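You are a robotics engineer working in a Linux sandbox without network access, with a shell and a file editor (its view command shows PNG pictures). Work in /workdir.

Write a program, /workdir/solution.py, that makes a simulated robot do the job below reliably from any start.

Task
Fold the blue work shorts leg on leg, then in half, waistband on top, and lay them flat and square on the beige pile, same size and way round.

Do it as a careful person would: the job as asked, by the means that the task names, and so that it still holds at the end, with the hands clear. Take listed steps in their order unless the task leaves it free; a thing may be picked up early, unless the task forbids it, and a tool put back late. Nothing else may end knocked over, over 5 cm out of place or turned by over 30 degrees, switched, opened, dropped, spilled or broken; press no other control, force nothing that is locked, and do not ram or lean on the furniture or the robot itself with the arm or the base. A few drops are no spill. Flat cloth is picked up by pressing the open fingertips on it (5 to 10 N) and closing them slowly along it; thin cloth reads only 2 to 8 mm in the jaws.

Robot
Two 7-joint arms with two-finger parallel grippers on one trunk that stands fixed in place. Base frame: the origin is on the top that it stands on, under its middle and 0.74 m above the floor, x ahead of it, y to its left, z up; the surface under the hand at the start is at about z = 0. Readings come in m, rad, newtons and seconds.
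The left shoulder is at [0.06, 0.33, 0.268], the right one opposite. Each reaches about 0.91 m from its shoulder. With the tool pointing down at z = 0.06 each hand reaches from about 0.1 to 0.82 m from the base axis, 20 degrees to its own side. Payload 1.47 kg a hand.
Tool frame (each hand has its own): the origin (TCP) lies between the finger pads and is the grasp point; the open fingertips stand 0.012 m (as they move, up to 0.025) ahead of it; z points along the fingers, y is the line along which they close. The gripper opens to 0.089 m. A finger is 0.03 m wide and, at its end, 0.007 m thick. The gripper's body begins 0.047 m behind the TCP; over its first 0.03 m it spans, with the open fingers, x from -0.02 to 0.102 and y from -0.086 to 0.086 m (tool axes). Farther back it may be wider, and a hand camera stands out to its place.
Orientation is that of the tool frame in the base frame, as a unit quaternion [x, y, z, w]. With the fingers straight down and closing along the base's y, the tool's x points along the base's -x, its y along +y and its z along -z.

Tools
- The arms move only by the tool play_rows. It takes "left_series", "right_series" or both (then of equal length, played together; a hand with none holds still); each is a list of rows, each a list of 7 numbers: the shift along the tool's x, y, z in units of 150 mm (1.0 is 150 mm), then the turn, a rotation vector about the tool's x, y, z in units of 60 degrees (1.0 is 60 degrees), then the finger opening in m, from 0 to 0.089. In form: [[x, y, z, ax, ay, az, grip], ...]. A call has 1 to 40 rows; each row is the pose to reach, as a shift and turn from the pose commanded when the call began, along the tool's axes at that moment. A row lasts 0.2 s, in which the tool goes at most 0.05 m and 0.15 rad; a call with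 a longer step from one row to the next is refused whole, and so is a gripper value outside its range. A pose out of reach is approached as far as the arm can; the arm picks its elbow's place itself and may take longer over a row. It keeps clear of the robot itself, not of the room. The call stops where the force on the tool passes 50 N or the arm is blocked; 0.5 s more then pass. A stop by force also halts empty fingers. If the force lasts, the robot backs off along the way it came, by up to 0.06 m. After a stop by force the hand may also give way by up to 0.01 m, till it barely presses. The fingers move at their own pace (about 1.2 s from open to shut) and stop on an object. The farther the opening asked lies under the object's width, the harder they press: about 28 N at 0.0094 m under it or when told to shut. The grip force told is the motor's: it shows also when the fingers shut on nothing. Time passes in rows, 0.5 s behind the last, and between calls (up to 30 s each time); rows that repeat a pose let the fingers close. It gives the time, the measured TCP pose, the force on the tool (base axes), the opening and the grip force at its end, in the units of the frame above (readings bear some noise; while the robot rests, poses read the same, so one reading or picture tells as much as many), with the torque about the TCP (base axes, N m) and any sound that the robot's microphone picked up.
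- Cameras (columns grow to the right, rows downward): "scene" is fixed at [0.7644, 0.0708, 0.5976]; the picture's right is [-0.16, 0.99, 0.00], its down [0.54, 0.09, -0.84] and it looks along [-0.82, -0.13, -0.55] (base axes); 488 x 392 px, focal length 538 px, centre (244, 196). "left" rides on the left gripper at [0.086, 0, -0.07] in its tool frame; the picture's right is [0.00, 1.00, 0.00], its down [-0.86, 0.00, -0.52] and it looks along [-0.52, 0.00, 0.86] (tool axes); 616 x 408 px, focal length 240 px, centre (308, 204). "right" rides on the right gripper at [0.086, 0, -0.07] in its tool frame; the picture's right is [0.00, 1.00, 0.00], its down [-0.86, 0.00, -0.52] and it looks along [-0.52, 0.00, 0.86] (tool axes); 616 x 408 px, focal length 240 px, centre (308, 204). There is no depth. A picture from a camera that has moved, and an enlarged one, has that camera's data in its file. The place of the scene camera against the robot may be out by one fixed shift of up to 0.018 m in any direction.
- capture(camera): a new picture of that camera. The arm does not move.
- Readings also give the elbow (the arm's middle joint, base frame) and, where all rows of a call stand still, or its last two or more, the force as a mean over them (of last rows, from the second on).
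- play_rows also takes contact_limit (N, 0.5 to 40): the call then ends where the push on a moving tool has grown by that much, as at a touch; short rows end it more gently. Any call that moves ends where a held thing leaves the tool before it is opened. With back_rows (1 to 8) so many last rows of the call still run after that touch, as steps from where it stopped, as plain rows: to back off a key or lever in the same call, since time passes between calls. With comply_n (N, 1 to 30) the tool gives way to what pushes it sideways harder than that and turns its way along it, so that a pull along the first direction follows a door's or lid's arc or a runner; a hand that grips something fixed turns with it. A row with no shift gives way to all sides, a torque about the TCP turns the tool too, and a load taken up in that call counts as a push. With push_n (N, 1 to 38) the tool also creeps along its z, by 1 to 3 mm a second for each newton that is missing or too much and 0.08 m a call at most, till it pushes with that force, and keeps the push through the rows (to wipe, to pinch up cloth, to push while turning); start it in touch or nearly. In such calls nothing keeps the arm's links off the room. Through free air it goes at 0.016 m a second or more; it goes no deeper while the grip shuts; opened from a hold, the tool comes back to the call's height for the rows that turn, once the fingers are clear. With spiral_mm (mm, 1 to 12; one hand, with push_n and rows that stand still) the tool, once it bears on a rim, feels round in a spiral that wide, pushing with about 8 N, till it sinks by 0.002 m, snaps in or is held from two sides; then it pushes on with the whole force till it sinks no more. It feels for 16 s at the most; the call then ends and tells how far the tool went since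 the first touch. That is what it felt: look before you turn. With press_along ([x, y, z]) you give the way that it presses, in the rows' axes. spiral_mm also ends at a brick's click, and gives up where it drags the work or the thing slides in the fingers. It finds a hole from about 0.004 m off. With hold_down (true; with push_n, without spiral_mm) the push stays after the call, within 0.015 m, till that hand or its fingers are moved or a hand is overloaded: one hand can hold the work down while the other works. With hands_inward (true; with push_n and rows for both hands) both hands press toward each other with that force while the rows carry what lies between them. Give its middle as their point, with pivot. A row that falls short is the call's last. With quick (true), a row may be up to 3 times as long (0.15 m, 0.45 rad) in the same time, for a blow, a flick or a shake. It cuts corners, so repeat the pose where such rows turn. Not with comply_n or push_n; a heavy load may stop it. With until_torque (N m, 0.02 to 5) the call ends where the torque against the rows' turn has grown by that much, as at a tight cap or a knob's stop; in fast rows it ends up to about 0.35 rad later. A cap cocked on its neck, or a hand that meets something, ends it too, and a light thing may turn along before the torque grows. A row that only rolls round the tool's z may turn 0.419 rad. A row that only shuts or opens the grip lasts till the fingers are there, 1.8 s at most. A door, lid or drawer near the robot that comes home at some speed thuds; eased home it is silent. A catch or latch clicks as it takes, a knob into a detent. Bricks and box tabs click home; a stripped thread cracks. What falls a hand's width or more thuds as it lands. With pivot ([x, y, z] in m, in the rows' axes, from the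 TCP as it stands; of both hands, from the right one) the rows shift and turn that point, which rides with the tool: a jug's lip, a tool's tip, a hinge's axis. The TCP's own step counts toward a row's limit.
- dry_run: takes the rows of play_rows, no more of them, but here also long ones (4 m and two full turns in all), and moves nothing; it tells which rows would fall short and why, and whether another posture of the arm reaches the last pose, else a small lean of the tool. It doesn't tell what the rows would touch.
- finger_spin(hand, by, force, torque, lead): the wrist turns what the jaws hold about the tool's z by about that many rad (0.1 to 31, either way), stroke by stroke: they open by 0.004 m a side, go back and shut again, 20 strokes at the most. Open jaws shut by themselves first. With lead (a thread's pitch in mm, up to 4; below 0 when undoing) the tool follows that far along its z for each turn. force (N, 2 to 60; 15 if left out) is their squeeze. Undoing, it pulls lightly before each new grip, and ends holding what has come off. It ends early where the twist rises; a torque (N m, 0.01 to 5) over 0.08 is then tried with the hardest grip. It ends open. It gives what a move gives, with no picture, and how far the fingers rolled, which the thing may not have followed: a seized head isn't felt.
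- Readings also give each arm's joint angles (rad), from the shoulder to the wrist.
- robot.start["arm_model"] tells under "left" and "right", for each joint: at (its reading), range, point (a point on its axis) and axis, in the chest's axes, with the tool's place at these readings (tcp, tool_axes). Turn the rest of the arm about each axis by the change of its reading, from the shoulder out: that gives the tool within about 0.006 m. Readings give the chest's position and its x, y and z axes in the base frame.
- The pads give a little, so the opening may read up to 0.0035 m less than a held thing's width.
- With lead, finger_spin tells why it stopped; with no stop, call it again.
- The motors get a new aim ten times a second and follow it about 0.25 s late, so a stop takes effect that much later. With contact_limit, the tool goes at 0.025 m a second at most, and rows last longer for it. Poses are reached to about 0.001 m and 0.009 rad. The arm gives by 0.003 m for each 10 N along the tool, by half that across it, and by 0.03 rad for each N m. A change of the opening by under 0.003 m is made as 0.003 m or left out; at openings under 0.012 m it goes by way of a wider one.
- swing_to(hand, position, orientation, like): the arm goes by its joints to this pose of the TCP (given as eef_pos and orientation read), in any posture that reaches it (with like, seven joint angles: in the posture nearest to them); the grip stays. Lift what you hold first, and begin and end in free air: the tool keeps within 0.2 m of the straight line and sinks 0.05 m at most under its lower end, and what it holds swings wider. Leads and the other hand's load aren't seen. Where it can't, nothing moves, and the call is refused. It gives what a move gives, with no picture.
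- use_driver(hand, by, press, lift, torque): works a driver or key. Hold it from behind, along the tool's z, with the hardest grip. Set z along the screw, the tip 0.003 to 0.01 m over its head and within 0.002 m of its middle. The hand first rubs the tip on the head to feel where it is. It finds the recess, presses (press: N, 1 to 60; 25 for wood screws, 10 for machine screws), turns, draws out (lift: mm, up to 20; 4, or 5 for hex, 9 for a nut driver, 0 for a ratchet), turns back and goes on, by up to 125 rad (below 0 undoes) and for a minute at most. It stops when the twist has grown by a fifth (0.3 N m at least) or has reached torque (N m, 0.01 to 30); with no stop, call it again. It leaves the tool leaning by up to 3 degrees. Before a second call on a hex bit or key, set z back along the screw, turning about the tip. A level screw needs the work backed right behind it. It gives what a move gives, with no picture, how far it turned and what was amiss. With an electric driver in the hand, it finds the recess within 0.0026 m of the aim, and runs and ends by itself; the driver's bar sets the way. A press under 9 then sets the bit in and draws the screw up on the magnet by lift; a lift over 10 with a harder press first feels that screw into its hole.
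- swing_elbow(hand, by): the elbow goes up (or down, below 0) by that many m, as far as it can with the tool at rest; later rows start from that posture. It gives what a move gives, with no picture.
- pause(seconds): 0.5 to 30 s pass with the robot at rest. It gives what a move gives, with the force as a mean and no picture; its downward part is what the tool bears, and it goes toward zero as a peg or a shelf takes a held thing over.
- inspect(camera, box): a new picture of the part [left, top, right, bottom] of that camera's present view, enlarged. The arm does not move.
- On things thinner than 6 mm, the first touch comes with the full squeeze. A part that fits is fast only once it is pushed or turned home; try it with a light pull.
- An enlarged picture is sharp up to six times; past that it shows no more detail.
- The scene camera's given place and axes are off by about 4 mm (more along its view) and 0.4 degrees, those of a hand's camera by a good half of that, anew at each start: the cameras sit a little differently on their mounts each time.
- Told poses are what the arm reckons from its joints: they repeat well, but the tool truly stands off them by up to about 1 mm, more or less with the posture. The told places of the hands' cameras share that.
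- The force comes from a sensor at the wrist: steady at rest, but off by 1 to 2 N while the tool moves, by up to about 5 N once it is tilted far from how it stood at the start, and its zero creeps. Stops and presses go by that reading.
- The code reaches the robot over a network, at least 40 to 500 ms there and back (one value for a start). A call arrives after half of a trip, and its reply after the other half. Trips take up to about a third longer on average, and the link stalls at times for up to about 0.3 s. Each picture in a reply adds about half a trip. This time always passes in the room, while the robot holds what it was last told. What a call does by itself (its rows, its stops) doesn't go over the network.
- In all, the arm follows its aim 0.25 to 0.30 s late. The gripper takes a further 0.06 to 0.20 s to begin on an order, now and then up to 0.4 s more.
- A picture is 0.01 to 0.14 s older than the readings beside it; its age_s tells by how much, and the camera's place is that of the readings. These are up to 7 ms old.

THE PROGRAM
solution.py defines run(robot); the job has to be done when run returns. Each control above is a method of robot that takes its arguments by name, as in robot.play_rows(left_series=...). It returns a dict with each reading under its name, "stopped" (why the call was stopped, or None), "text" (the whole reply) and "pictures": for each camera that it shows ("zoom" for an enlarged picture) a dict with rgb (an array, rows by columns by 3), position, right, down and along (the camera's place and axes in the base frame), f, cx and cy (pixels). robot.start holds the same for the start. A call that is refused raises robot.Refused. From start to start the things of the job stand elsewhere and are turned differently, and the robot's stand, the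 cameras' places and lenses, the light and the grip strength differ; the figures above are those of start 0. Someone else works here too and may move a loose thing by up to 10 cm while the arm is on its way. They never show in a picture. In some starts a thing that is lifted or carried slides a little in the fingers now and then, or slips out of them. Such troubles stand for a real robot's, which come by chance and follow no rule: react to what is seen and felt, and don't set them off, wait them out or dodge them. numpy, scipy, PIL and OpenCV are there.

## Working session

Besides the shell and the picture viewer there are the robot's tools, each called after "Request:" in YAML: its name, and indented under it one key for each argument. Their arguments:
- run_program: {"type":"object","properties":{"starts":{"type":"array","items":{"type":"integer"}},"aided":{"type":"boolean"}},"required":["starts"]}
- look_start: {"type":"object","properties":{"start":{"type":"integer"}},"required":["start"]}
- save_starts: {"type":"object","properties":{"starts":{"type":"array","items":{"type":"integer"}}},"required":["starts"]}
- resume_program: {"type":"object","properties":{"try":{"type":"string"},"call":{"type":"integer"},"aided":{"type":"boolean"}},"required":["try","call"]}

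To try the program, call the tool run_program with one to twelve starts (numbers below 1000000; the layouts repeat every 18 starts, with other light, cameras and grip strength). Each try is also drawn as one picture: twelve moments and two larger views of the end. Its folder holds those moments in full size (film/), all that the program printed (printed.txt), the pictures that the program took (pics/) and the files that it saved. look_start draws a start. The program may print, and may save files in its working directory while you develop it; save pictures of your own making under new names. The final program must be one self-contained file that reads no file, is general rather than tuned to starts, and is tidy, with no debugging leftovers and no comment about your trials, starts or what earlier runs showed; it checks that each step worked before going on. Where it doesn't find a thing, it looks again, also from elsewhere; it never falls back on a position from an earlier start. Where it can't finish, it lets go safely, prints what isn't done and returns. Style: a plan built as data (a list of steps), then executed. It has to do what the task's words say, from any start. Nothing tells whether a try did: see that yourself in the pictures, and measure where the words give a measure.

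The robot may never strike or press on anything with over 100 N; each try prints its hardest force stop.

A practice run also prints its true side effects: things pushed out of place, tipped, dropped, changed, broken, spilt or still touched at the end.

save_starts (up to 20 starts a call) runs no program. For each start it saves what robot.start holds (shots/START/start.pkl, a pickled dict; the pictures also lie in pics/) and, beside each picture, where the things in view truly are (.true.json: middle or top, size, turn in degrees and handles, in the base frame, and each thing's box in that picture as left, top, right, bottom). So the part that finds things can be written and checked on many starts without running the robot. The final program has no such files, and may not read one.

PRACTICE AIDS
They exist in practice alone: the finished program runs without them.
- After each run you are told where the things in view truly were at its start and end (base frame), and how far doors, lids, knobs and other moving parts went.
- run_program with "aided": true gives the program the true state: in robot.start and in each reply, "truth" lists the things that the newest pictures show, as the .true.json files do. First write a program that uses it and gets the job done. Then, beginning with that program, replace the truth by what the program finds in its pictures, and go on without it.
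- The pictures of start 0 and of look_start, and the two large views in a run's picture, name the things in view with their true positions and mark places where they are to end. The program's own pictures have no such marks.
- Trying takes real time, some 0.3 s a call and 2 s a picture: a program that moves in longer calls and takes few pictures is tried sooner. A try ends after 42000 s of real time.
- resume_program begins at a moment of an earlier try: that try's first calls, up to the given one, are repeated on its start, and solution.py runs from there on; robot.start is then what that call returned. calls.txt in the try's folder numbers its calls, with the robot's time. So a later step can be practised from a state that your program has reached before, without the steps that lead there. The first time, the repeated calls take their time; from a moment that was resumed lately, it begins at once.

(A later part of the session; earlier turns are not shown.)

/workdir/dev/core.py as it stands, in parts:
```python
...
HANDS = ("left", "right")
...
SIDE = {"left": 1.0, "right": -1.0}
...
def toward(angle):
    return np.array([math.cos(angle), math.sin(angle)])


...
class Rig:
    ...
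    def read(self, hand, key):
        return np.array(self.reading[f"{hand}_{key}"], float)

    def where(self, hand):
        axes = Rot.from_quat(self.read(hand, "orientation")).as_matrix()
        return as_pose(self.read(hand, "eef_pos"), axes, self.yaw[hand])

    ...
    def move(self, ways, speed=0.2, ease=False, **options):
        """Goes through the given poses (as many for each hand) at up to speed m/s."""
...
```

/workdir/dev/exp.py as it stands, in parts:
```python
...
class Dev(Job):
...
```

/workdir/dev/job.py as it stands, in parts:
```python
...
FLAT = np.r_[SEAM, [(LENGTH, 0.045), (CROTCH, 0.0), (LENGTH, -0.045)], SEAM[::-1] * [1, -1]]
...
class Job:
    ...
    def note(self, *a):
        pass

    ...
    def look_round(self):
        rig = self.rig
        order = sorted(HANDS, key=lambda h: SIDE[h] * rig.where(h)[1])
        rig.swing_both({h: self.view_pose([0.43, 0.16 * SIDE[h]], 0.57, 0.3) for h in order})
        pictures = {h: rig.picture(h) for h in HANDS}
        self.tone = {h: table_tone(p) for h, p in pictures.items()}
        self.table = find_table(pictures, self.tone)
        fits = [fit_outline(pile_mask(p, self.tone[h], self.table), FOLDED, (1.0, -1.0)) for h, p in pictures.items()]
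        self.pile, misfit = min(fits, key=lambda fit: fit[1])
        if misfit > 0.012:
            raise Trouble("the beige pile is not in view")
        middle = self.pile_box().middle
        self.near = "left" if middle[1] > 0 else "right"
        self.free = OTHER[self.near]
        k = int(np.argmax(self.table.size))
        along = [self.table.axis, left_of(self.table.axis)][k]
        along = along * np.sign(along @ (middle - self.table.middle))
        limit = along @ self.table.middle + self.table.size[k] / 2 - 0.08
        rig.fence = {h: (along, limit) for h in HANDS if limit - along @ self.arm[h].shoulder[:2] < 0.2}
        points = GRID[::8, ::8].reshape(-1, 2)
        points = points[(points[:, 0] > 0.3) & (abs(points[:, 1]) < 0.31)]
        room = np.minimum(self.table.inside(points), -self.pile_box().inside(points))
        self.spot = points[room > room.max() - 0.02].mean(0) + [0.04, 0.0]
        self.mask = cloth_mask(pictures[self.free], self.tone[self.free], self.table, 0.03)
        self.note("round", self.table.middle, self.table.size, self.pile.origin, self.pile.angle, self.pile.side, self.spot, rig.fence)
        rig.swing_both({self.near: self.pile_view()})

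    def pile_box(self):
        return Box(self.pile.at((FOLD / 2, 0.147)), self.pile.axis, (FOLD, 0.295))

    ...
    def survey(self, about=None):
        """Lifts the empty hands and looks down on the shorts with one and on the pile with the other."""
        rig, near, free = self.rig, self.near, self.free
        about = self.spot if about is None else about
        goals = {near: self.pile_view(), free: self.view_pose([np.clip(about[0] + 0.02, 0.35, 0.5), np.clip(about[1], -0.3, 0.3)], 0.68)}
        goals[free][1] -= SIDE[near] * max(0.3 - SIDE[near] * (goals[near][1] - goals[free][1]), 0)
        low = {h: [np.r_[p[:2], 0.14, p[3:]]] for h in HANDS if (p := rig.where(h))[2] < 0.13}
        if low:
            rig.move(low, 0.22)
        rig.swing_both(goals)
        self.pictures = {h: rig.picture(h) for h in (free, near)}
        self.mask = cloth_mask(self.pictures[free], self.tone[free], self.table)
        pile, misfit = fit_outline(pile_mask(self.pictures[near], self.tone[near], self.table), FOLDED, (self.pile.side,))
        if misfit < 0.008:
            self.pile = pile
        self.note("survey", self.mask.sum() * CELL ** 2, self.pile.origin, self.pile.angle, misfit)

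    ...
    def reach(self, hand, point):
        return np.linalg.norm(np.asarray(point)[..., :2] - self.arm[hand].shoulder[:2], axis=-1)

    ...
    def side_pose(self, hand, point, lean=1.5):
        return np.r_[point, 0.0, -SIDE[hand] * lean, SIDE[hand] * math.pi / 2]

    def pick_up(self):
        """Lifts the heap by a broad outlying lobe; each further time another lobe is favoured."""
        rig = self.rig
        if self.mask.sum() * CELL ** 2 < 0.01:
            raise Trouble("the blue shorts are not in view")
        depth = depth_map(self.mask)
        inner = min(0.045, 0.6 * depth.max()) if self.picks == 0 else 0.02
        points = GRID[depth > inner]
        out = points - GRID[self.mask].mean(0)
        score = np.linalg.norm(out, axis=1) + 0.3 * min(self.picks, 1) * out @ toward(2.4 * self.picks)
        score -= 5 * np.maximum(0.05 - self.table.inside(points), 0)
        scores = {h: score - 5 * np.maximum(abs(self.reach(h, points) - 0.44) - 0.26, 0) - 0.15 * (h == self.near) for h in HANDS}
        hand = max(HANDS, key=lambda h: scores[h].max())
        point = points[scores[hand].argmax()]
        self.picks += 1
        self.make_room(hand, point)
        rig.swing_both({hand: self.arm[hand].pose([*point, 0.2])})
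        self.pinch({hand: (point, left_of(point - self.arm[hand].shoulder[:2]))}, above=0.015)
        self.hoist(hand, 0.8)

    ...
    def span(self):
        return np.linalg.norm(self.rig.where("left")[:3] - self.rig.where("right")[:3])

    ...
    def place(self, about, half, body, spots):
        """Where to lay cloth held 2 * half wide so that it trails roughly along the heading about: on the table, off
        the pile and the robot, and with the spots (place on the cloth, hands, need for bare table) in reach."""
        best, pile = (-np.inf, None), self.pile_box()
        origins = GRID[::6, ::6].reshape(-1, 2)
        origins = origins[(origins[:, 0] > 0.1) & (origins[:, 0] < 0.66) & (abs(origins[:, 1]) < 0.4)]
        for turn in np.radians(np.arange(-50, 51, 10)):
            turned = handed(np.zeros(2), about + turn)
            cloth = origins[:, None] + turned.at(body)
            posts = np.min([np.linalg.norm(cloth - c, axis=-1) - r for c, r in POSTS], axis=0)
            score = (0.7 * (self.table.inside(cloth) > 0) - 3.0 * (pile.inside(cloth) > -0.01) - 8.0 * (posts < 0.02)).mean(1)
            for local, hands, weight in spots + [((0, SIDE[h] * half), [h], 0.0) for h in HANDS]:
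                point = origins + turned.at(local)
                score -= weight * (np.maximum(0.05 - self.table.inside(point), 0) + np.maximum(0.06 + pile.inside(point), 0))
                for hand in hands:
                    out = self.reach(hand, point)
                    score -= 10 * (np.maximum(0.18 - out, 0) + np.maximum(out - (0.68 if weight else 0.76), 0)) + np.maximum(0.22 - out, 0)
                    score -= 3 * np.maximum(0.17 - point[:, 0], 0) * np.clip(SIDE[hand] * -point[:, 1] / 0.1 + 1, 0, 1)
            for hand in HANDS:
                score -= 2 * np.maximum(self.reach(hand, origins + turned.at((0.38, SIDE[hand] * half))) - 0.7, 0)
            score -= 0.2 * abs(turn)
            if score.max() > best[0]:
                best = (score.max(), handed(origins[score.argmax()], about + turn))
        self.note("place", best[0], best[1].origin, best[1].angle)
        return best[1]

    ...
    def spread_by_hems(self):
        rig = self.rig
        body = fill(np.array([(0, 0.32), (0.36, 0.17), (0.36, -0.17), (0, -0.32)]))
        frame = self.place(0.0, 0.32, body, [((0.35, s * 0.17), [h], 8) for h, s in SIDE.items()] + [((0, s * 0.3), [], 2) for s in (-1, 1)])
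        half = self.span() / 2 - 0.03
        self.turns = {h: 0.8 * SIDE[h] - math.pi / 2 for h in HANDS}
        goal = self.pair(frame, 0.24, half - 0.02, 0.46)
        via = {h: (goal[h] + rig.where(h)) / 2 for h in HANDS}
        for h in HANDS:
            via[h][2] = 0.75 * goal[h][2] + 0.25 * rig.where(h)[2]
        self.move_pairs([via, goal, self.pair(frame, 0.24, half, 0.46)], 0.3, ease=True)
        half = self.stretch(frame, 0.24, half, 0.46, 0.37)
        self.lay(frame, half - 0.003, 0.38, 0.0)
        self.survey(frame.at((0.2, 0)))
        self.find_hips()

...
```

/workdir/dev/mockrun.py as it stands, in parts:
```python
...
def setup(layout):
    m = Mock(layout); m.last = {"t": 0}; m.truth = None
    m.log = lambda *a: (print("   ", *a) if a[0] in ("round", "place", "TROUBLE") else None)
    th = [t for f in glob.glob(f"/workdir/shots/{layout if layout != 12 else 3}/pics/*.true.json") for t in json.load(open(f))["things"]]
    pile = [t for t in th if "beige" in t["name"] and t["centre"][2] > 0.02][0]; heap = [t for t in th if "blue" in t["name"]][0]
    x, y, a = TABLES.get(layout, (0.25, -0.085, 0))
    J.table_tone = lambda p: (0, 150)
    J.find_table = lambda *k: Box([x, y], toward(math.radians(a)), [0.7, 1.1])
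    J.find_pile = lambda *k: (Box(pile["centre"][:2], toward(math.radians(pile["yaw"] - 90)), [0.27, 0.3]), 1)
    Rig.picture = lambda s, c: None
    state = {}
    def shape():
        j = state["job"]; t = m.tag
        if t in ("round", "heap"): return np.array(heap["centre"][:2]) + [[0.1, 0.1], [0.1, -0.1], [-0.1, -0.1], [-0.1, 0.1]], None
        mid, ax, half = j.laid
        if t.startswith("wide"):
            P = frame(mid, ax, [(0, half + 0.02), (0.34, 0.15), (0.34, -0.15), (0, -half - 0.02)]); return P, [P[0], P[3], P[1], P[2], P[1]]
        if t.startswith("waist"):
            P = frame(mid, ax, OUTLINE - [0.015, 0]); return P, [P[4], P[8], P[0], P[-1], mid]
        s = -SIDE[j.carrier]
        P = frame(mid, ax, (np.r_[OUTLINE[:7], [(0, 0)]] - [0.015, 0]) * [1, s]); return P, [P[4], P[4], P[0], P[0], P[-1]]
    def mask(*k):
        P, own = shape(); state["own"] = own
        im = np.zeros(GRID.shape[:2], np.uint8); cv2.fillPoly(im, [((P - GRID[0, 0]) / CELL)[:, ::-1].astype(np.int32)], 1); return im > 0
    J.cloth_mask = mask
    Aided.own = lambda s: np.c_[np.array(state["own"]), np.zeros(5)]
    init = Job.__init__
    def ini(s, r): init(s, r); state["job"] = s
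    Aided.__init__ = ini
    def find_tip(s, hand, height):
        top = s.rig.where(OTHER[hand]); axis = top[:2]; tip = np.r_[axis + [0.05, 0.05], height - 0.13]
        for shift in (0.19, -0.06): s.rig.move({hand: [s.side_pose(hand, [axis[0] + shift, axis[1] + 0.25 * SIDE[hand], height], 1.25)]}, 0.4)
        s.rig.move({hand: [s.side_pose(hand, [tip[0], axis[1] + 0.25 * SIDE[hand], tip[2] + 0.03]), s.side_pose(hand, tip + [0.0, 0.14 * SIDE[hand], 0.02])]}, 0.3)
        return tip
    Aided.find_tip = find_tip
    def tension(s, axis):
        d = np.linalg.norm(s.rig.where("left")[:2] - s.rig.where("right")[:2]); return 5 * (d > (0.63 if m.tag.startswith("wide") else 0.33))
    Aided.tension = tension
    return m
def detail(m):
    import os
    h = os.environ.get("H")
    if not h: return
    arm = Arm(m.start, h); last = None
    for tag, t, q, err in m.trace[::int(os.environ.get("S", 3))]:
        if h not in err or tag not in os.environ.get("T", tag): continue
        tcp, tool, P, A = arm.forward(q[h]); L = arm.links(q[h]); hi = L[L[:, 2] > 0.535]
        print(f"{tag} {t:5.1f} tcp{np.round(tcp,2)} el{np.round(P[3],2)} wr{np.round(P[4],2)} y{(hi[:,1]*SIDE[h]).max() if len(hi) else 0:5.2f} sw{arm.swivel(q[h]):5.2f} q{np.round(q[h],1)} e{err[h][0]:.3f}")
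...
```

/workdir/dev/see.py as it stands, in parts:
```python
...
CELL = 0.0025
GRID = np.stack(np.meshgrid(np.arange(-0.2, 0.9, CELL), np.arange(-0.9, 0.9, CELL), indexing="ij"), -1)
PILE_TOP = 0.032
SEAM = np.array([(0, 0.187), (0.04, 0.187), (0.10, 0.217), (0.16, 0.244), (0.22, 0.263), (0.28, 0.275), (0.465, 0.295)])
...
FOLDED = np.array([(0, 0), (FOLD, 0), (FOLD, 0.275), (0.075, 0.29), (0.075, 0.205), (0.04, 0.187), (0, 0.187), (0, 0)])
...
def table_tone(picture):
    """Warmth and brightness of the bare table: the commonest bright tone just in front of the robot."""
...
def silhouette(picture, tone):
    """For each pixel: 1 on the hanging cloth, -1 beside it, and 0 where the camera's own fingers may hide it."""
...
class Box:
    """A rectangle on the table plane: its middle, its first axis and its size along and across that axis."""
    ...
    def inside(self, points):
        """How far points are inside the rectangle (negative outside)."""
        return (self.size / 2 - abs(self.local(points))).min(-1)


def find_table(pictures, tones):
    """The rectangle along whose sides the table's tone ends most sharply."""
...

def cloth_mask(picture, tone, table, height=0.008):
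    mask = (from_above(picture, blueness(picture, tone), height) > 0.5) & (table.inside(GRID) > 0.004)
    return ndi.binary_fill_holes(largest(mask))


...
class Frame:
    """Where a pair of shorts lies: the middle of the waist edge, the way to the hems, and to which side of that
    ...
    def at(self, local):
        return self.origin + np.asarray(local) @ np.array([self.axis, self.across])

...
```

View /tmp/m.png

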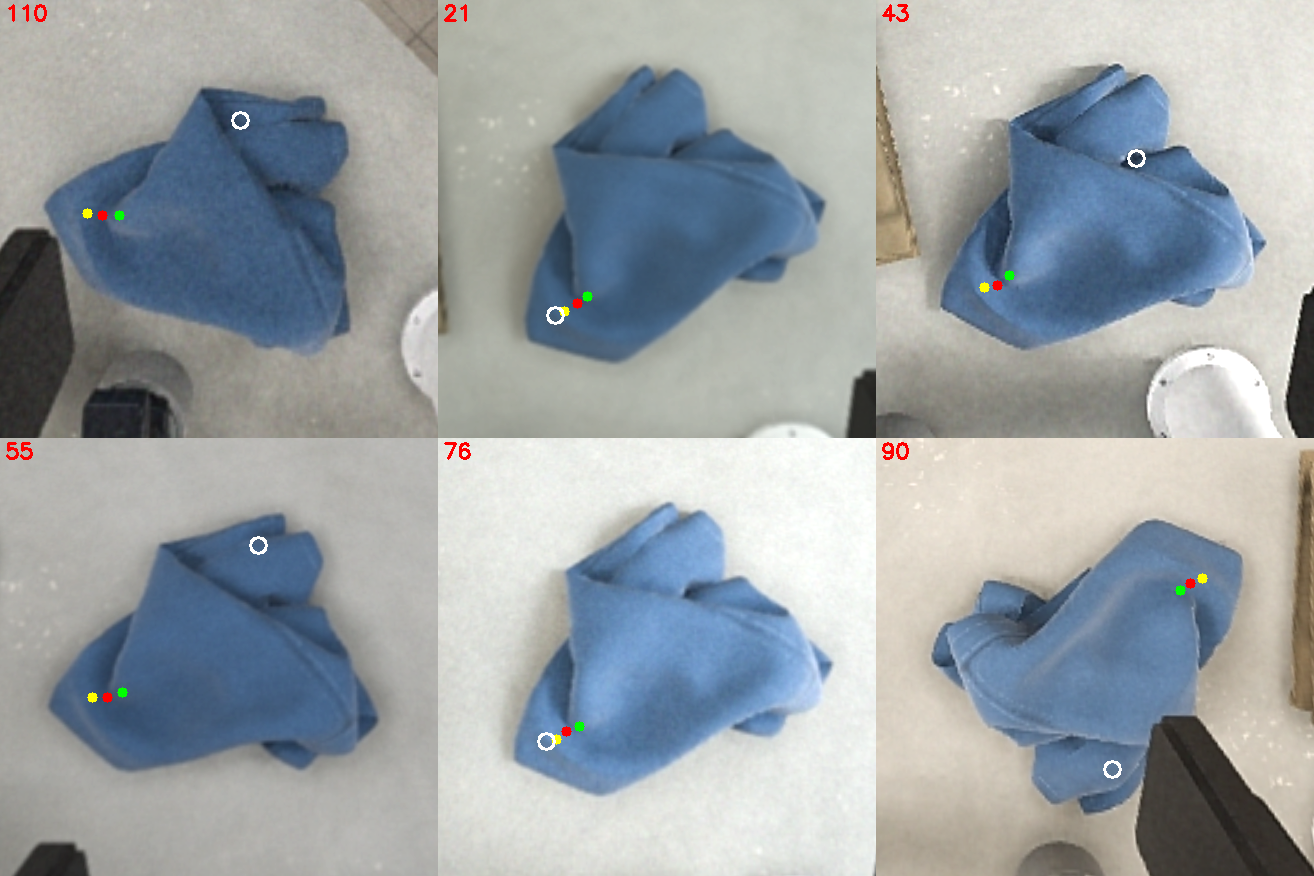

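```bash
cd /workdir; sed -i 's/inner = min(0.045, 0.6 \* depth.max())/inner = min(0.036, 0.6 * depth.max())/' dev/job.py
python3 - <<'E'
s=open('/workdir/dev/mockrun.py').read()
a=s.index("    J.table_tone ="); b=s.index("def detail")
s=s[:a]+'''    J.table_tone = lambda p: (0, 150)
    J.find_table = lambda *k: Box([x, y], toward(math.radians(a)), [0.7, 1.1])
    table = J.find_table()
    Rig.picture = lambda s, c: None
    def paint(P):
        im = np.zeros(GRID.shape[:2], np.uint8); cv2.fillPoly(im, [((P - GRID[0, 0]) / CELL)[:, ::-1].astype(np.int32)], 1); return (im > 0) & (table.inside(GRID) > 0.004)
    ang = math.radians(pile["yaw"] - 90); PF = Frame(Frame(pile["centre"][:2], ang).at((-0.135, -0.154)), ang)
    J.pile_mask = lambda *k: paint(PF.at(FOLDED))
    state = {"n": 0}
    place = Job.place
    def pl(s, *k): state["frame"] = place(s, *k); state["job"] = s; return state["frame"]
    Dev.place = pl
    def shape():
        t = m.tag
        if t in ("round", "recover"): return np.array(heap["centre"][:2]) + [[0.1, 0.1], [0.1, -0.1], [-0.1, -0.1], [-0.1, 0.1]]
        f = state["frame"]
        if t == "wide": return f.at(np.r_[[0.36, 0] - SEAM[:6] * [1, -1], [(0, 0.32), (0.07, 0), (0, -0.32)], [0.36, 0] - SEAM[5::-1]])
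        if t == "waist": return f.at(FLAT - [0.018, 0])
        if t == "pile": return PF.at(FOLDED)
        f = state["job"].shorts; state["n"] += 1
        if state["n"] == 1: return f.at(np.r_[FLAT[:9], [(0.44, -0.1), (0.25, -0.25), (0.12, 0.0), (0, 0)]])
        return f.at(np.r_[FLAT[:9], [(0, 0)]])
    J.cloth_mask = lambda *k: paint(shape())
    def find_tip(s, hand, height):
        top = s.rig.where(OTHER[hand]); axis = top[:2]; tip = np.r_[axis + [0.04, 0.04], top[2] - (0.57 if top[2] < 0.83 else 0.66)]
        for shift in (0.19, -0.06): s.rig.move({hand: [s.side_pose(hand, [axis[0] + shift, axis[1] + 0.25 * SIDE[hand], height], 1.25)]}, 0.4)
        s.rig.move({hand: [s.side_pose(hand, [tip[0], axis[1] + 0.25 * SIDE[hand], tip[2] + 0.02], 1.4), s.side_pose(hand, tip + [0.0, 0.14 * SIDE[hand], 0.0])]}, 0.3)
        return tip
    Dev.find_tip = find_tip
    Dev.tension = lambda s, f: 3.0 * (s.span() > (0.63 if m.tag == "wide" else 0.34))
    return m
'''+s[b:]
s=s.replace('''("round", "place", "TROUBLE")''','''("round", "place", "TROUBLE") or "Traceback" in str(a[0])''')
open('/workdir/dev/mockrun.py','w').write(s)
E
time python3 dev/mockrun.py 3 4 7 1 2 14 0 2>&1 | cut -c1-230
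```

```text
LAYOUT 3
    round [ 0.25 -0.09] [0.7 1.1] [0.23 0.03] 0.14011886656291495 1.0 [ 0.34 -0.28] {'left': (array([-0.,  1.]), np.float64(0.385))}
    place 0.6902648017699607 [ 0.18 -0.29] 0.0
    place 0.5844869729101867 [ 0.18 -0.33] 0.0
round      t  6.0 | l y 0.34 pole0.25 e0.000 v0.00 sw-0.58 -0.0 -0.8  0.4  2.2  0.2  1.4  0.3 | r y 0.36 pole0.09 e0.000 v0.00 sw 0.58 -0.2 -0.6  0.4  1.9  0.2  1.5  0.3
hang       t 53.8 | l y 0.33 pole0.12 e0.000 v0.45 sw-0.62 -0.9 -0.4  1.6  1.0  1.0  0.4 -0.5 | r y 0.66 pole0.27 e0.000 v0.32 sw-0.06  0.2 -0.1 -0.5  2.7  1.3  1.6  0.5
wide       t 73.8 | l y 0.29 pole0.13 e0.000 v0.25 sw-0.58 -0.0 -0.8  0.4  2.2  0.2  1.4  0.3 | r y 0.60 pole0.27 e0.000 v0.22 sw 0.00  0.2 -0.5  0.0  1.5 -0.1  1.9  0.2
waist      t105.2 | l y 0.27 pole0.08 e0.000 v0.41 sw-0.58 -0.0 -0.8  0.4  2.2  0.2  1.4  0.3 | r y 0.51 pole0.20 e0.000 v0.28 sw 0.00  0.2 -0.6  0.0  1.6 -0.1  2.0  0.2
legs       t144.6 | l y 0.32 pole0.25 e0.000 v0.21 sw-0.58 -0.0 -0.8  0.4  2.2  0.2  1.4  0.3 | r y 0.44 pole0.21 e0.000 v0.36 sw 0.00  0.2 -0.6  0.0  1.6 -0.1  2.0  0.2
pile       t174.8 | l y 0.32 pole0.12 e0.000 v0.35 sw-0.58 -0.0 -0.8  0.4  2.2  0.2  1.4  0.3 | r y 0.38 pole0.17 e0.000 v0.34 sw 0.00  0.3 -0.6  0.0  1.5 -0.1  1.9  0.3
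[('hang', -0.021), ('hang', -0.017), ('hang', -0.022), ('hang', 0.082), ('waist', -0.047), ('waist', 0.007), ('pile', -0.026), ('pile', -0.035)]
LAYOUT 4
    round [0.25 0.01] [0.7 1.1] [0.18 0.11] -0.21366547622476695 1.0 [ 0.34 -0.22] {'left': (array([-0.,  1.]), np.float64(0.48500000000000004))}
    place 0.6139528383132659 [ 0.15 -0.2 ] 0.0
    place 0.4865710687759184 [ 0.25 -0.23] 0.0
round      t  6.0 | l y 0.34 pole0.25 e0.000 v0.00 sw-0.58 -0.1 -0.8  0.4  2.3  0.2  1.4  0.2 | r y 0.39 pole0.20 e0.000 v0.00 sw 0.58 -0.2 -0.6  0.4  1.9  0.2  1.5  0.3
hang       t 53.0 | l y 0.35 pole0.13 e0.000 v0.39 sw-0.60 -0.9 -0.3  1.6  1.0  0.9  0.4 -0.5 | r y 0.65 pole0.26 e0.000 v0.32 sw-0.03  0.4 -0.1 -0.6  2.6  1.3  1.6  0.5
wide       t 74.8 | l y 0.29 pole0.17 e0.000 v0.45 sw-0.58 -0.1 -0.8  0.4  2.3  0.2  1.4  0.2 | r y 0.51 pole0.27 e0.000 v0.21 sw 0.00  0.7 -0.5 -0.0  1.5 -0.2  1.9  0.6
waist      t106.2 | l y 0.27 pole0.13 e0.000 v0.43 sw-0.58 -0.1 -0.8  0.4  2.3  0.2  1.4  0.2 | r y 0.41 pole0.32 e0.000 v0.31 sw 0.00  0.4 -0.4 -0.0  1.4 -0.1  1.9  0.4
legs       t150.0 | l y 0.36 pole0.26 e0.000 v0.22 sw-0.58 -0.1 -0.8  0.4  2.3  0.2  1.4  0.2 | r y 0.41 pole0.23 e0.007 v0.40 sw 0.00  0.5 -0.5 -0.0  1.5 -0.1  1.9  0.4
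pile       t179.6 | l y 0.35 pole0.15 e0.000 v0.46 sw-0.58 -0.1 -0.8  0.4  2.3  0.2  1.4  0.2 | r y 0.40 pole0.15 e0.000 v0.33 sw 0.00  0.6 -0.5 -0.0  1.5 -0.2  2.0  0.5
[('hang', 0.013), ('hang', -0.071), ('hang', 0.006), ('hang', 0.071), ('wide', -0.007), ('waist', -0.044), ('waist', -0.026), ('pile', -0.024), ('pile', -0.016)]
LAYOUT 7
    round [ 0.2  -0.13] [0.7 1.1] [ 0.23 -0.02] 0.2624016258028963 1.0 [ 0.34 -0.28] {'left': (array([-0.,  1.]), np.float64(0.34))}
    place 0.6295108695652083 [ 0.15 -0.29] 0.0
    place 0.5248308133809764 [ 0.18 -0.33] 0.0
round      t  6.0 | l y 0.34 pole0.24 e0.000 v0.00 sw-0.58  0.1 -0.7  0.4  2.2  0.2  1.4  0.5 | r y 0.36 pole0.24 e0.000 v0.00 sw 0.58 -0.2 -0.6  0.4  1.9  0.2  1.5  0.3
hang       t 55.8 | l y 0.28 pole0.12 e0.000 v0.45 sw-0.64 -0.9 -0.4  1.6  1.0  1.0  0.5 -0.5 | r y 0.66 pole0.26 e0.000 v0.32 sw-0.03  0.0 -0.1 -0.3  2.7  1.3  1.6  0.5
wide       t 75.8 | l y 0.29 pole0.12 e0.000 v0.22 sw-0.58  0.1 -0.7  0.4  2.2  0.2  1.4  0.5 | r y 0.60 pole0.23 e0.000 v0.21 sw 0.00  0.3 -0.6  0.0  1.5 -0.1  1.9  0.2
waist      t107.2 | l y 0.27 pole0.08 e0.000 v0.41 sw-0.58  0.1 -0.7  0.4  2.2  0.2  1.4  0.5 | r y 0.51 pole0.21 e0.000 v0.29 sw 0.00  0.2 -0.6  0.0  1.6 -0.1  2.0  0.2
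legs       t148.8 | l y 0.29 pole0.23 e0.000 v0.18 sw-0.58  0.1 -0.7  0.4  2.2  0.2  1.4  0.5 | r y 0.44 pole0.21 e0.000 v0.36 sw 0.00  0.2 -0.6  0.0  1.6 -0.1  2.0  0.2
pile       t180.8 | l y 0.29 pole0.14 e0.000 v0.40 sw-0.58  0.1 -0.7  0.4  2.2  0.2  1.4  0.5 | r y 0.38 pole0.18 e0.000 v0.34 sw 0.00  0.3 -0.6  0.0  1.5 -0.1  1.9  0.3
[('hang', -0.049), ('hang', -0.016), ('hang', -0.017), ('hang', -0.022), ('hang', 0.082), ('waist', -0.049), ('waist', 0.005), ('legs', -0.027), ('pile', -0.027), ('pile', -0.014), ('pile', -0.029)]
LAYOUT 1
    round [0.25 0.11] [0.7 1.1] [0.23 0.23] -0.08492931422591354 1.0 [ 0.34 -0.1 ] {}
    place 0.5424152667807548 [ 0.19 -0.14] 0.0
    place 0.5079737232529521 [0.19 0.03] -0.5235987755982988
round      t  6.0 | l y 0.36 pole0.25 e0.000 v0.00 sw 0.00 -0.0 -0.7 -0.0  2.3  0.0  1.4 -0.0 | r y 0.43 pole0.25 e0.000 v0.00 sw 0.58 -0.2 -0.6  0.4  1.9  0.2  1.5  0.3
hang       t 44.2 | l y 0.38 pole0.23 e0.000 v0.26 sw-0.31  0.0 -0.2  0.8  1.1  0.4  0.8 -0.2 | r y 0.53 pole0.25 e0.000 v0.37 sw-0.04  0.9 -0.1 -0.7  2.6  1.6  1.4  0.5
wide       t 63.8 | l y 0.35 pole0.23 e0.000 v0.24 sw 0.00 -0.0 -0.7 -0.0  2.3  0.0  1.4 -0.0 | r y 0.46 pole0.30 e0.000 v0.24 sw 0.00  0.7 -0.3  0.0  1.3 -0.2  1.9  0.7
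waist      t 91.6 | l y 0.38 pole0.30 e0.000 v0.22 sw 0.00 -0.0 -0.7 -0.0  2.3  0.0  1.4 -0.0 | r y 0.45 pole0.11 e0.000 v0.51 sw 0.00  1.1 -0.2  0.0  1.2 -0.3  2.0  1.0
legs       t132.0 | l y 0.46 pole0.31 e0.000 v0.18 sw 0.00 -0.0 -0.7 -0.0  2.3  0.0  1.4 -0.0 | r y 0.46 pole0.14 e0.006 v0.46 sw 0.00  1.1 -0.1  0.0  1.1 -0.3  2.0  1.0
pile       t157.6 | l y 0.47 pole0.31 e0.000 v0.22 sw 0.00 -0.0 -0.7 -0.0  2.3  0.0  1.4 -0.0 | r y 0.42 pole0.16 e0.000 v0.43 sw 0.00  1.0 -0.3  0.0  1.3 -0.2  2.0  0.8
[]
LAYOUT 2
    round [0.27 0.12] [0.7 1.1] [0.29 0.26] -0.47166926653059704 1.0 [ 0.35 -0.01] {}
    place 0.4798979454070968 [0.1  0.09] -0.5235987755982988
    place 0.2893449410391119 [0.22 0.03] -0.6981317007977318
round      t  6.0 | l y 0.34 pole0.25 e0.000 v0.00 sw-0.00  0.1 -0.4  0.0  2.1 -0.0  1.3  0.1 | r y 0.43 pole0.25 e0.000 v0.00 sw 0.58 -0.2 -0.6  0.4  1.9  0.2  1.5  0.3
hang       t 44.2 | l y 0.44 pole0.26 e0.000 v0.22 sw-0.43  0.1 -0.3  0.5  1.1  0.4  1.0 -0.2 | r y 0.45 pole0.14 e0.000 v0.53 sw-0.55  2.1 -0.5 -1.6  2.5  1.7  0.8  0.4
wide       t 73.8 | l y 0.34 pole0.26 e0.000 v0.24 sw-0.00  0.1 -0.4  0.0  2.1 -0.0  1.3  0.1 | r y 0.47 pole0.02 e0.000 v0.38 sw 0.00  1.1 -0.1  0.0  1.0 -0.3  2.0  1.0
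waist      t101.4 | l y 0.38 pole0.32 e0.000 v0.21 sw-0.00  0.1 -0.4  0.0  2.1 -0.0  1.3  0.1 | r y 0.47 pole0.12 e0.000 v0.44 sw 0.00  1.0 -0.2  0.0  1.2 -0.3  2.0  0.9
legs       t141.6 | l y 0.45 pole0.32 e0.000 v0.08 sw-0.00  0.1 -0.4  0.0  2.1 -0.0  1.3  0.1 | r y 0.45 pole0.16 e0.006 v0.43 sw 0.00  1.1 -0.2  0.0  1.2 -0.3  2.0  0.9
pile       t167.2 | l y 0.48 pole0.32 e0.000 v0.19 sw-0.00  0.1 -0.4  0.0  2.1 -0.0  1.3  0.1 | r y 0.43 pole0.18 e0.000 v0.42 sw 0.00  1.1 -0.0  0.0  1.0 -0.3  2.0  1.0
[]
LAYOUT 14
    round [0.27 0.12] [0.7 1.1] [0.3  0.34] -0.8778868698408075 1.0 [ 0.35 -0.02] {}
    place 0.5002453945978634 [0.1  0.09] -0.5235987755982988
    place 0.28954498525982697 [0.22 0.03] -0.6981317007977318
round      t  6.0 | l y 0.39 pole0.25 e0.000 v0.00 sw-0.00  0.1 -0.3  0.0  2.0 -0.0  1.3  0.1 | r y 0.43 pole0.25 e0.000 v0.00 sw 0.58 -0.2 -0.6  0.4  1.9  0.2  1.5  0.3
hang       t 44.2 | l y 0.43 pole0.25 e0.000 v0.23 sw-0.44  0.1 -0.3  0.5  1.1  0.4  1.0 -0.2 | r y 0.45 pole0.18 e0.000 v0.66 sw-0.49  2.1 -0.5 -1.6  2.5  1.7  0.9  0.4
wide       t 73.8 | l y 0.34 pole0.26 e0.000 v0.24 sw-0.00  0.1 -0.3  0.0  2.0 -0.0  1.3  0.1 | r y 0.47 pole0.02 e0.000 v0.37 sw 0.00  1.1 -0.1  0.0  1.0 -0.3  2.0  1.0
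waist      t101.4 | l y 0.37 pole0.31 e0.000 v0.20 sw-0.00  0.1 -0.3  0.0  2.0 -0.0  1.3  0.1 | r y 0.47 pole0.12 e0.000 v0.44 sw 0.00  1.0 -0.2  0.0  1.2 -0.3  2.0  0.9
legs       t143.6 | l y 0.45 pole0.32 e0.000 v0.08 sw-0.00  0.1 -0.3  0.0  2.0 -0.0  1.3  0.1 | r y 0.45 pole0.16 e0.006 v0.43 sw 0.00  1.1 -0.2  0.0  1.2 -0.3  2.0  0.9
pile       t169.4 | l y 0.50 pole0.33 e0.000 v0.18 sw-0.00  0.1 -0.3  0.0  2.0 -0.0  1.3  0.1 | r y 0.43 pole0.18 e0.000 v0.42 sw 0.00  1.1 -0.1  0.0  1.1 -0.3  2.0  1.0
[('legs', 0.004)]
LAYOUT 0
    round [ 0.29 -0.17] [0.7 1.1] [ 0.45 -0.26] 3.1218636001920865 1.0 [0.36 0.06] {}
    place 0.4927063208007533 [0.24 0.1 ] 0.0
    place 0.5951430422907038 [0.61 0.07] 3.141592653589793
round      t  6.0 | l y 0.43 pole0.25 e0.000 v0.00 sw-0.58 -0.2 -0.6  0.4  1.9  0.2  1.5  0.3 | r y 0.43 pole0.25 e0.000 v0.00 sw-0.00 -0.2 -1.0 -0.0  2.4  0.0  1.5 -0.2
hang       t 44.2 | l y 0.49 pole0.27 e0.000 v0.32 sw-0.01  0.6  0.0 -0.6  2.6  1.5  1.5  0.5 | r y 0.42 pole0.24 e0.000 v0.23 sw 0.48 -0.2 -0.3  0.8  1.1  0.5  0.9 -0.2
wide       t 63.8 | l y 0.42 pole0.30 e0.000 v0.23 sw-0.00  0.7 -0.1  0.0  1.1 -0.2  1.9  0.6 | r y 0.37 pole0.24 e0.000 v0.23 sw-0.00 -0.2 -1.0 -0.0  2.4  0.0  1.5 -0.2
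waist      t 91.0 | l y 0.43 pole0.30 e0.000 v0.37 sw 0.00  0.7  0.0  0.0  1.0 -0.2  1.9  0.6 | r y 0.37 pole0.23 e0.000 v0.26 sw-0.00 -0.2 -1.0 -0.0  2.4  0.0  1.5 -0.2
legs       t130.6 | l y 0.42 pole0.15 e0.000 v0.57 sw 0.00  0.7  0.1  0.0  0.9 -0.2  1.9  0.6 | r y 0.49 pole0.29 e0.000 v0.26 sw-0.00 -0.2 -1.0 -0.0  2.4  0.0  1.5 -0.2
pile       t155.4 | l y 0.37 pole0.16 e0.000 v0.54 sw-0.00  1.0 -0.2  0.0  1.2 -0.2  2.0  0.9 | r y 0.49 pole0.21 e0.000 v0.24 sw-0.00 -0.2 -1.0 -0.0  2.4  0.0  1.5 -0.2
[]
real	0m38.183s
user	0m37.674s
sys	0m0.683s
```

```bash
cd /workdir; python3 - <<'E'
s=open('/workdir/dev/job.py').read()
a=s.index("            for local, hands, weight in spots + ["); b=s.index("            score -= 0.2 * abs(turn)")
s=s[:a]+'''            track = [((along, SIDE[h] * half), [h], 0.0) for h in HANDS for along in (0.0, 0.15)]
            for local, hands, weight in spots + track:
                point = origins + turned.at(local)
                on_pile = pile.inside(point)
                score -= weight * (np.maximum(0.05 - self.table.inside(point), 0) + np.maximum(0.06 - abs(on_pile), 0.04 * (on_pile > 0)))
                for hand in hands:
                    out = self.reach(hand, point)
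                    nearest = np.interp(SIDE[hand] * point[:, 1], [-0.12, 0.05], [0.21, 0.12])
                    score -= 10 * (np.maximum(0.18 - out, 0) + np.maximum(out - (0.68 if weight else 0.76), 0) + np.maximum(nearest - point[:, 0], 0))
                    score -= np.maximum(0.22 - out, 0)
            for hand in HANDS:
                score -= 2 * np.maximum(self.reach(hand, origins + turned.at((0.38, SIDE[hand] * half))) - 0.7, 0)
'''+s[b:]
s=s.replace('''        self.mask = cloth_mask(self.pictures[free], self.tone[free], self.table)
        pile, misfit''','''        pile, misfit''').replace('''        self.note("survey"''','''        ground = np.interp(self.pile_box().inside(GRID), [-0.06, 0.0], [0.0, PILE_TOP])
        self.mask = cloth_mask(self.pictures[free], self.tone[free], self.table, ground + 0.008)
        self.note("survey"''')
s=s.replace("((0, s * 0.3), [], 2) for s in (-1, 1)]","((0, s * 0.3), [], 1) for s in (-1, 1)]")
open('/workdir/dev/job.py','w').write(s)
s=open('/workdir/dev/see.py').read()
s=s.replace("def cloth_mask(picture, tone, table, height=0.008):","def cloth_mask(picture, tone, table, height):")
open('/workdir/dev/see.py','w').write(s)
E
time python3 dev/mockrun.py 3 4 7 1 2 14 0 8 9 2>&1 | cut -c1-230 | grep -v "^round\|^hang"
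```

```text
LAYOUT 3
    round [ 0.25 -0.09] [0.7 1.1] [0.23 0.03] 0.14011886656291495 1.0 [ 0.34 -0.28] {'left': (array([-0.,  1.]), np.float64(0.385))}
    place 0.7000000000000002 [ 0.15 -0.27] 0.0
    place 0.5282825960906389 [ 0.22 -0.29] 0.0
wide       t 73.8 | l y 0.29 pole0.13 e0.000 v0.27 sw-0.58 -0.0 -0.8  0.4  2.2  0.2  1.4  0.3 | r y 0.59 pole0.25 e0.000 v0.21 sw 0.00  0.3 -0.6  0.0  1.5 -0.1  1.9  0.3
waist      t103.2 | l y 0.30 pole0.11 e0.000 v0.41 sw-0.58 -0.0 -0.8  0.4  2.2  0.2  1.4  0.3 | r y 0.46 pole0.26 e0.000 v0.29 sw 0.00  0.2 -0.5  0.0  1.5 -0.1  1.9  0.2
legs       t142.6 | l y 0.31 pole0.25 e0.000 v0.15 sw-0.58 -0.0 -0.8  0.4  2.2  0.2  1.4  0.3 | r y 0.41 pole0.23 e0.000 v0.38 sw 0.00  0.3 -0.6  0.0  1.5 -0.1  1.9  0.2
pile       t172.6 | l y 0.32 pole0.15 e0.000 v0.41 sw-0.58 -0.0 -0.8  0.4  2.2  0.2  1.4  0.3 | r y 0.39 pole0.17 e0.000 v0.33 sw 0.00  0.3 -0.6  0.0  1.5 -0.1  1.9  0.3
[('hang', -0.021), ('hang', -0.017), ('hang', -0.022), ('hang', 0.082), ('waist', -0.047), ('pile', -0.026), ('pile', -0.035)]
LAYOUT 4
    round [0.25 0.01] [0.7 1.1] [0.18 0.11] -0.21366547622476695 1.0 [ 0.34 -0.22] {'left': (array([-0.,  1.]), np.float64(0.48500000000000004))}
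    place 0.6487064786277715 [ 0.15 -0.2 ] 0.0
    place 0.4865710687759184 [ 0.25 -0.23] 0.0
wide       t 74.8 | l y 0.29 pole0.17 e0.000 v0.45 sw-0.58 -0.1 -0.8  0.4  2.3  0.2  1.4  0.2 | r y 0.51 pole0.27 e0.000 v0.21 sw 0.00  0.7 -0.5 -0.0  1.5 -0.2  1.9  0.6
waist      t106.2 | l y 0.27 pole0.13 e0.000 v0.43 sw-0.58 -0.1 -0.8  0.4  2.3  0.2  1.4  0.2 | r y 0.41 pole0.32 e0.000 v0.31 sw 0.00  0.4 -0.4 -0.0  1.4 -0.1  1.9  0.4
legs       t150.0 | l y 0.36 pole0.26 e0.000 v0.22 sw-0.58 -0.1 -0.8  0.4  2.3  0.2  1.4  0.2 | r y 0.41 pole0.23 e0.007 v0.40 sw 0.00  0.5 -0.5 -0.0  1.5 -0.1  1.9  0.4
pile       t179.6 | l y 0.35 pole0.15 e0.000 v0.46 sw-0.58 -0.1 -0.8  0.4  2.3  0.2  1.4  0.2 | r y 0.40 pole0.15 e0.000 v0.33 sw 0.00  0.6 -0.5 -0.0  1.5 -0.2  2.0  0.5
[('hang', 0.013), ('hang', -0.071), ('hang', 0.006), ('hang', 0.071), ('wide', -0.007), ('waist', -0.044), ('waist', -0.026), ('pile', -0.024), ('pile', -0.016)]
LAYOUT 7
    round [ 0.2  -0.13] [0.7 1.1] [ 0.23 -0.02] 0.2624016258028963 1.0 [ 0.34 -0.28] {'left': (array([-0.,  1.]), np.float64(0.34))}
    place 0.7000000000000002 [ 0.15 -0.32] 0.0
    place 0.44062793501506503 [ 0.22 -0.3 ] 0.0
wide       t 75.8 | l y 0.28 pole0.10 e0.000 v0.21 sw-0.58  0.1 -0.7  0.4  2.2  0.2  1.4  0.5 | r y 0.63 pole0.25 e0.000 v0.22 sw 0.00  0.2 -0.6  0.0  1.5 -0.1  1.9  0.2
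waist      t105.2 | l y 0.28 pole0.11 e0.000 v0.44 sw-0.58  0.1 -0.7  0.4  2.2  0.2  1.4  0.5 | r y 0.48 pole0.23 e0.000 v0.29 sw 0.00  0.2 -0.6  0.0  1.5 -0.0  1.9  0.1
legs       t152.8 | l y 0.29 pole0.24 e0.000 v0.27 sw-0.58  0.1 -0.7  0.4  2.2  0.2  1.4  0.5 | r y 0.42 pole0.23 e0.000 v0.38 sw 0.00  0.2 -0.6  0.0  1.5 -0.1  1.9  0.2
pile       t184.8 | l y 0.27 pole0.11 e0.000 v0.27 sw-0.58  0.1 -0.7  0.4  2.2  0.2  1.4  0.5 | r y 0.38 pole0.18 e0.000 v0.33 sw 0.00  0.3 -0.6  0.0  1.5 -0.1  1.9  0.3
[('hang', -0.049), ('hang', -0.016), ('hang', -0.017), ('hang', -0.022), ('hang', 0.082), ('waist', -0.049), ('legs', -0.027), ('legs', -0.027), ('pile', -0.049), ('pile', 0.036), ('pile', -0.049)]
LAYOUT 1
    round [0.25 0.11] [0.7 1.1] [0.23 0.23] -0.08492931422591354 1.0 [ 0.34 -0.1 ] {}
    place 0.5945377054420704 [ 0.19 -0.15] 0.0
    place 0.4989904572934878 [ 0.22 -0.18] 0.3490658503988659
wide       t 63.8 | l y 0.35 pole0.23 e0.000 v0.23 sw 0.00 -0.0 -0.7 -0.0  2.3  0.0  1.4 -0.0 | r y 0.47 pole0.30 e0.000 v0.23 sw 0.00  0.7 -0.3  0.0  1.3 -0.2  1.9  0.6
waist      t 91.8 | l y 0.39 pole0.12 e0.000 v0.23 sw 0.00 -0.0 -0.7 -0.0  2.3  0.0  1.4 -0.0 | r y 0.43 pole0.28 e0.000 v0.52 sw 0.00  0.8 -0.3  0.0  1.3 -0.2  1.9  0.7
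legs       t133.2 | l y 0.51 pole0.31 e0.000 v0.22 sw 0.00 -0.0 -0.7 -0.0  2.3  0.0  1.4 -0.0 | r y 0.45 pole0.16 e0.007 v0.44 sw 0.00  0.9 -0.4  0.0  1.4 -0.2  2.0  0.8
pile       t158.4 | l y 0.47 pole0.27 e0.000 v0.20 sw 0.00 -0.0 -0.7 -0.0  2.3  0.0  1.4 -0.0 | r y 0.42 pole0.16 e0.000 v0.35 sw 0.00  1.0 -0.3  0.0  1.3 -0.2  2.0  0.8
[('legs', 0.004)]
LAYOUT 2
    round [0.27 0.12] [0.7 1.1] [0.29 0.26] -0.47166926653059704 1.0 [ 0.35 -0.01] {}
    place -0.3137818247846101 [0.15 0.18] 0.0
    place 0.2896322715957602 [0.24 0.04] -0.6981317007977318
wide       t 63.8 | l y 0.50 pole0.21 e0.000 v0.21 sw-0.00  0.1 -0.4  0.0  2.1 -0.0  1.3  0.1 | r y 0.45 pole0.21 e0.000 v0.26 sw-0.00  1.1  0.0  0.1  1.0 -0.3  2.0  1.0
waist      t 91.2 | l y 0.34 pole0.30 e0.000 v0.26 sw-0.00  0.1 -0.4  0.0  2.1 -0.0  1.3  0.1 | r y 0.45 pole0.13 e0.000 v0.44 sw 0.00  1.0 -0.2  0.0  1.2 -0.3  2.0  0.9
legs       t133.4 | l y 0.46 pole0.32 e0.000 v0.08 sw-0.00  0.1 -0.4  0.0  2.1 -0.0  1.3  0.1 | r y 0.45 pole0.17 e0.003 v0.46 sw 0.00  1.1 -0.1  0.0  1.2 -0.3  2.0  1.0
pile       t158.8 | l y 0.48 pole0.32 e0.000 v0.19 sw-0.00  0.1 -0.4  0.0  2.1 -0.0  1.3  0.1 | r y 0.42 pole0.18 e0.000 v0.43 sw 0.00  1.1 -0.0  0.0  1.0 -0.3  2.0  1.0
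[('legs', 0.005)]
LAYOUT 14
    round [0.27 0.12] [0.7 1.1] [0.3  0.34] -0.8778868698408075 1.0 [ 0.35 -0.02] {}
    place -0.2769171816173852 [0.15 0.19] 0.0
    place 0.30761529780390784 [0.24 0.06] -0.6981317007977318
wide       t 63.8 | l y 0.51 pole0.20 e0.000 v0.21 sw-0.00  0.1 -0.3  0.0  2.0 -0.0  1.3  0.1 | r y 0.46 pole0.20 e0.000 v0.25 sw-0.00  1.1  0.0  0.1  1.0 -0.3  2.0  1.0
waist      t 91.4 | l y 0.34 pole0.31 e0.000 v0.25 sw-0.00  0.1 -0.3  0.0  2.0 -0.0  1.3  0.1 | r y 0.44 pole0.12 e0.000 v0.44 sw 0.00  1.0 -0.1  0.0  1.1 -0.3  2.0  0.9
legs       t133.6 | l y 0.47 pole0.32 e0.000 v0.09 sw-0.00  0.1 -0.3  0.0  2.0 -0.0  1.3  0.1 | r y 0.46 pole0.16 e0.002 v0.48 sw 0.00  1.1 -0.1  0.0  1.1 -0.3  2.0  1.0
pile       t159.2 | l y 0.50 pole0.33 e0.000 v0.17 sw-0.00  0.1 -0.3  0.0  2.0 -0.0  1.3  0.1 | r y 0.41 pole0.18 e0.000 v0.44 sw 0.00  1.1 -0.1  0.0  1.1 -0.3  2.0  1.0
[('legs', -0.01)]
LAYOUT 0
    round [ 0.29 -0.17] [0.7 1.1] [ 0.45 -0.26] 3.1218636001920865 1.0 [0.36 0.06] {}
    place 0.5767955318438289 [0.24 0.1 ] 0.0
    place 0.42922388354555135 [0.61 0.12] 3.316125578789226
wide       t 63.8 | l y 0.42 pole0.30 e0.000 v0.23 sw-0.00  0.7 -0.1  0.0  1.1 -0.2  1.9  0.6 | r y 0.37 pole0.24 e0.000 v0.23 sw-0.00 -0.2 -1.0 -0.0  2.4  0.0  1.5 -0.2
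waist      t 91.0 | l y 0.42 pole0.30 e0.000 v0.37 sw 0.00  0.7 -0.0  0.0  1.0 -0.2  1.9  0.6 | r y 0.37 pole0.26 e0.000 v0.26 sw-0.00 -0.2 -1.0 -0.0  2.4  0.0  1.5 -0.2
legs       t130.6 | l y 0.42 pole0.18 e0.000 v0.53 sw 0.00  0.6  0.0  0.0  0.9 -0.2  1.9  0.6 | r y 0.51 pole0.29 e0.000 v0.27 sw-0.00 -0.2 -1.0 -0.0  2.4  0.0  1.5 -0.2
pile       t155.4 | l y 0.38 pole0.17 e0.000 v0.49 sw-0.00  1.0 -0.2  0.0  1.2 -0.2  2.0  0.9 | r y 0.49 pole0.21 e0.000 v0.25 sw-0.00 -0.2 -1.0 -0.0  2.4  0.0  1.5 -0.2
[]
LAYOUT 8
    round [ 0.25 -0.09] [0.7 1.1] [0.15 0.02] -0.11979718623700997 1.0 [ 0.34 -0.29] {'left': (array([-0.,  1.]), np.float64(0.385))}
    place 0.6501771159318084 [ 0.15 -0.29] 0.0
    place 0.5282268367237883 [ 0.24 -0.27] 0.0
wide       t 73.6 | l y 0.29 pole0.12 e0.000 v0.23 sw-0.58  0.2 -0.8  0.4  2.2  0.2  1.4  0.5 | r y 0.60 pole0.25 e0.000 v0.21 sw 0.00  0.3 -0.6  0.0  1.5 -0.1  1.9  0.2
waist      t103.0 | l y 0.31 pole0.13 e0.000 v0.47 sw-0.58  0.2 -0.8  0.4  2.2  0.2  1.4  0.5 | r y 0.45 pole0.26 e0.000 v0.29 sw 0.00  0.3 -0.5  0.0  1.5 -0.1  1.9  0.2
legs       t147.0 | l y 0.34 pole0.24 e0.000 v0.18 sw-0.58  0.2 -0.8  0.4  2.2  0.2  1.4  0.5 | r y 0.40 pole0.23 e0.008 v0.39 sw 0.00  0.3 -0.5  0.0  1.5 -0.1  1.9  0.3
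pile       t176.4 | l y 0.33 pole0.17 e0.000 v0.60 sw-0.58  0.2 -0.8  0.4  2.2  0.2  1.4  0.5 | r y 0.40 pole0.12 e0.000 v0.33 sw 0.00  0.2 -0.6  0.0  1.5 -0.1  1.9  0.2
[('hang', -0.021), ('hang', -0.017), ('hang', -0.022), ('hang', 0.076), ('waist', -0.047), ('pile', -0.026), ('pile', -0.02)]
LAYOUT 9
    round [ 0.25 -0.09] [0.7 1.1] [ 0.24 -0.02] 0.27875847927149655 1.0 [ 0.35 -0.29] {'left': (array([-0.,  1.]), np.float64(0.385))}
    place 0.6782608695652045 [ 0.15 -0.29] 0.0
    place 0.5197108467443025 [ 0.22 -0.3 ] 0.0
wide       t 73.8 | l y 0.29 pole0.12 e0.000 v0.23 sw-0.58  0.1 -0.7  0.5  2.2  0.2  1.4  0.4 | r y 0.60 pole0.24 e0.000 v0.21 sw 0.00  0.3 -0.6  0.0  1.5 -0.1  1.9  0.2
waist      t103.2 | l y 0.28 pole0.11 e0.000 v0.40 sw-0.58  0.1 -0.7  0.5  2.2  0.2  1.4  0.4 | r y 0.48 pole0.24 e0.000 v0.29 sw 0.00  0.2 -0.5  0.0  1.5 -0.0  1.9  0.1
legs       t146.8 | l y 0.34 pole0.24 e0.000 v0.26 sw-0.58  0.1 -0.7  0.5  2.2  0.2  1.4  0.4 | r y 0.42 pole0.23 e0.000 v0.38 sw 0.00  0.2 -0.6  0.0  1.5 -0.1  1.9  0.2
pile       t176.0 | l y 0.30 pole0.15 e0.000 v0.42 sw-0.58  0.1 -0.7  0.5  2.2  0.2  1.4  0.4 | r y 0.38 pole0.19 e0.000 v0.33 sw 0.00  0.2 -0.6  0.0  1.5 -0.1  1.9  0.2
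[('hang', -0.021), ('hang', -0.016), ('hang', -0.021), ('hang', 0.076), ('waist', -0.049), ('pile', -0.027), ('pile', -0.014)]
real	0m58.354s
user	0m55.964s
sys	0m1.122s
```

```bash
cd /workdir; cat > dev/variants.py <<'E'
LIMIT = 140
VAR = {129: {},
       130: dict(fold_along=True, fold_inset=0.014),
       133: dict(fold_width=0.065, fold_inset=0.026, fold_sweep=0.04),
       127: dict(sweep=0.0, fold_along=True, fold_inset=0.02, fold_width=0.07),
       140: dict(page_width=0.04, waist_width=0.04, fold_width=0.04, fold_inset=0.014, fold_sweep=0.03),
       126: dict(fold_sweep=0.04)}
E
python3 - <<'E'
import sys,pickle,glob,time; sys.path.insert(0,'/workdir/dev')
from job import *
ims=[]
for s in (110,43,76):
    d=f'/workdir/runs/011_start{s}'
    for f in sorted(glob.glob(d+'/s*tip*.pkl'))[:6]:
        p=pickle.load(open(f,'rb')); h=f.split('/')[-1].split('_')[1]
        tone=table_tone(pickle.load(open(glob.glob(f'{d}/s00[34]_{h}_round.pkl')[0],'rb')))
        t=time.time(); S=silhouette(p,tone); im=np.asarray(p['rgb']).copy()
        im[S==0]=im[S==0]//2+np.array([100,0,0],np.uint8); im[(S==1)&~ndi.binary_erosion(S==1,iterations=2)]=(0,255,0)
        ims.append(cv2.resize(im,(330,218)))
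cv2.imwrite('/tmp/m.png',np.vstack([np.hstack(ims[i:i+6]) for i in (0,6,12)])[...,::-1])
E
```

```text
(no output)
```

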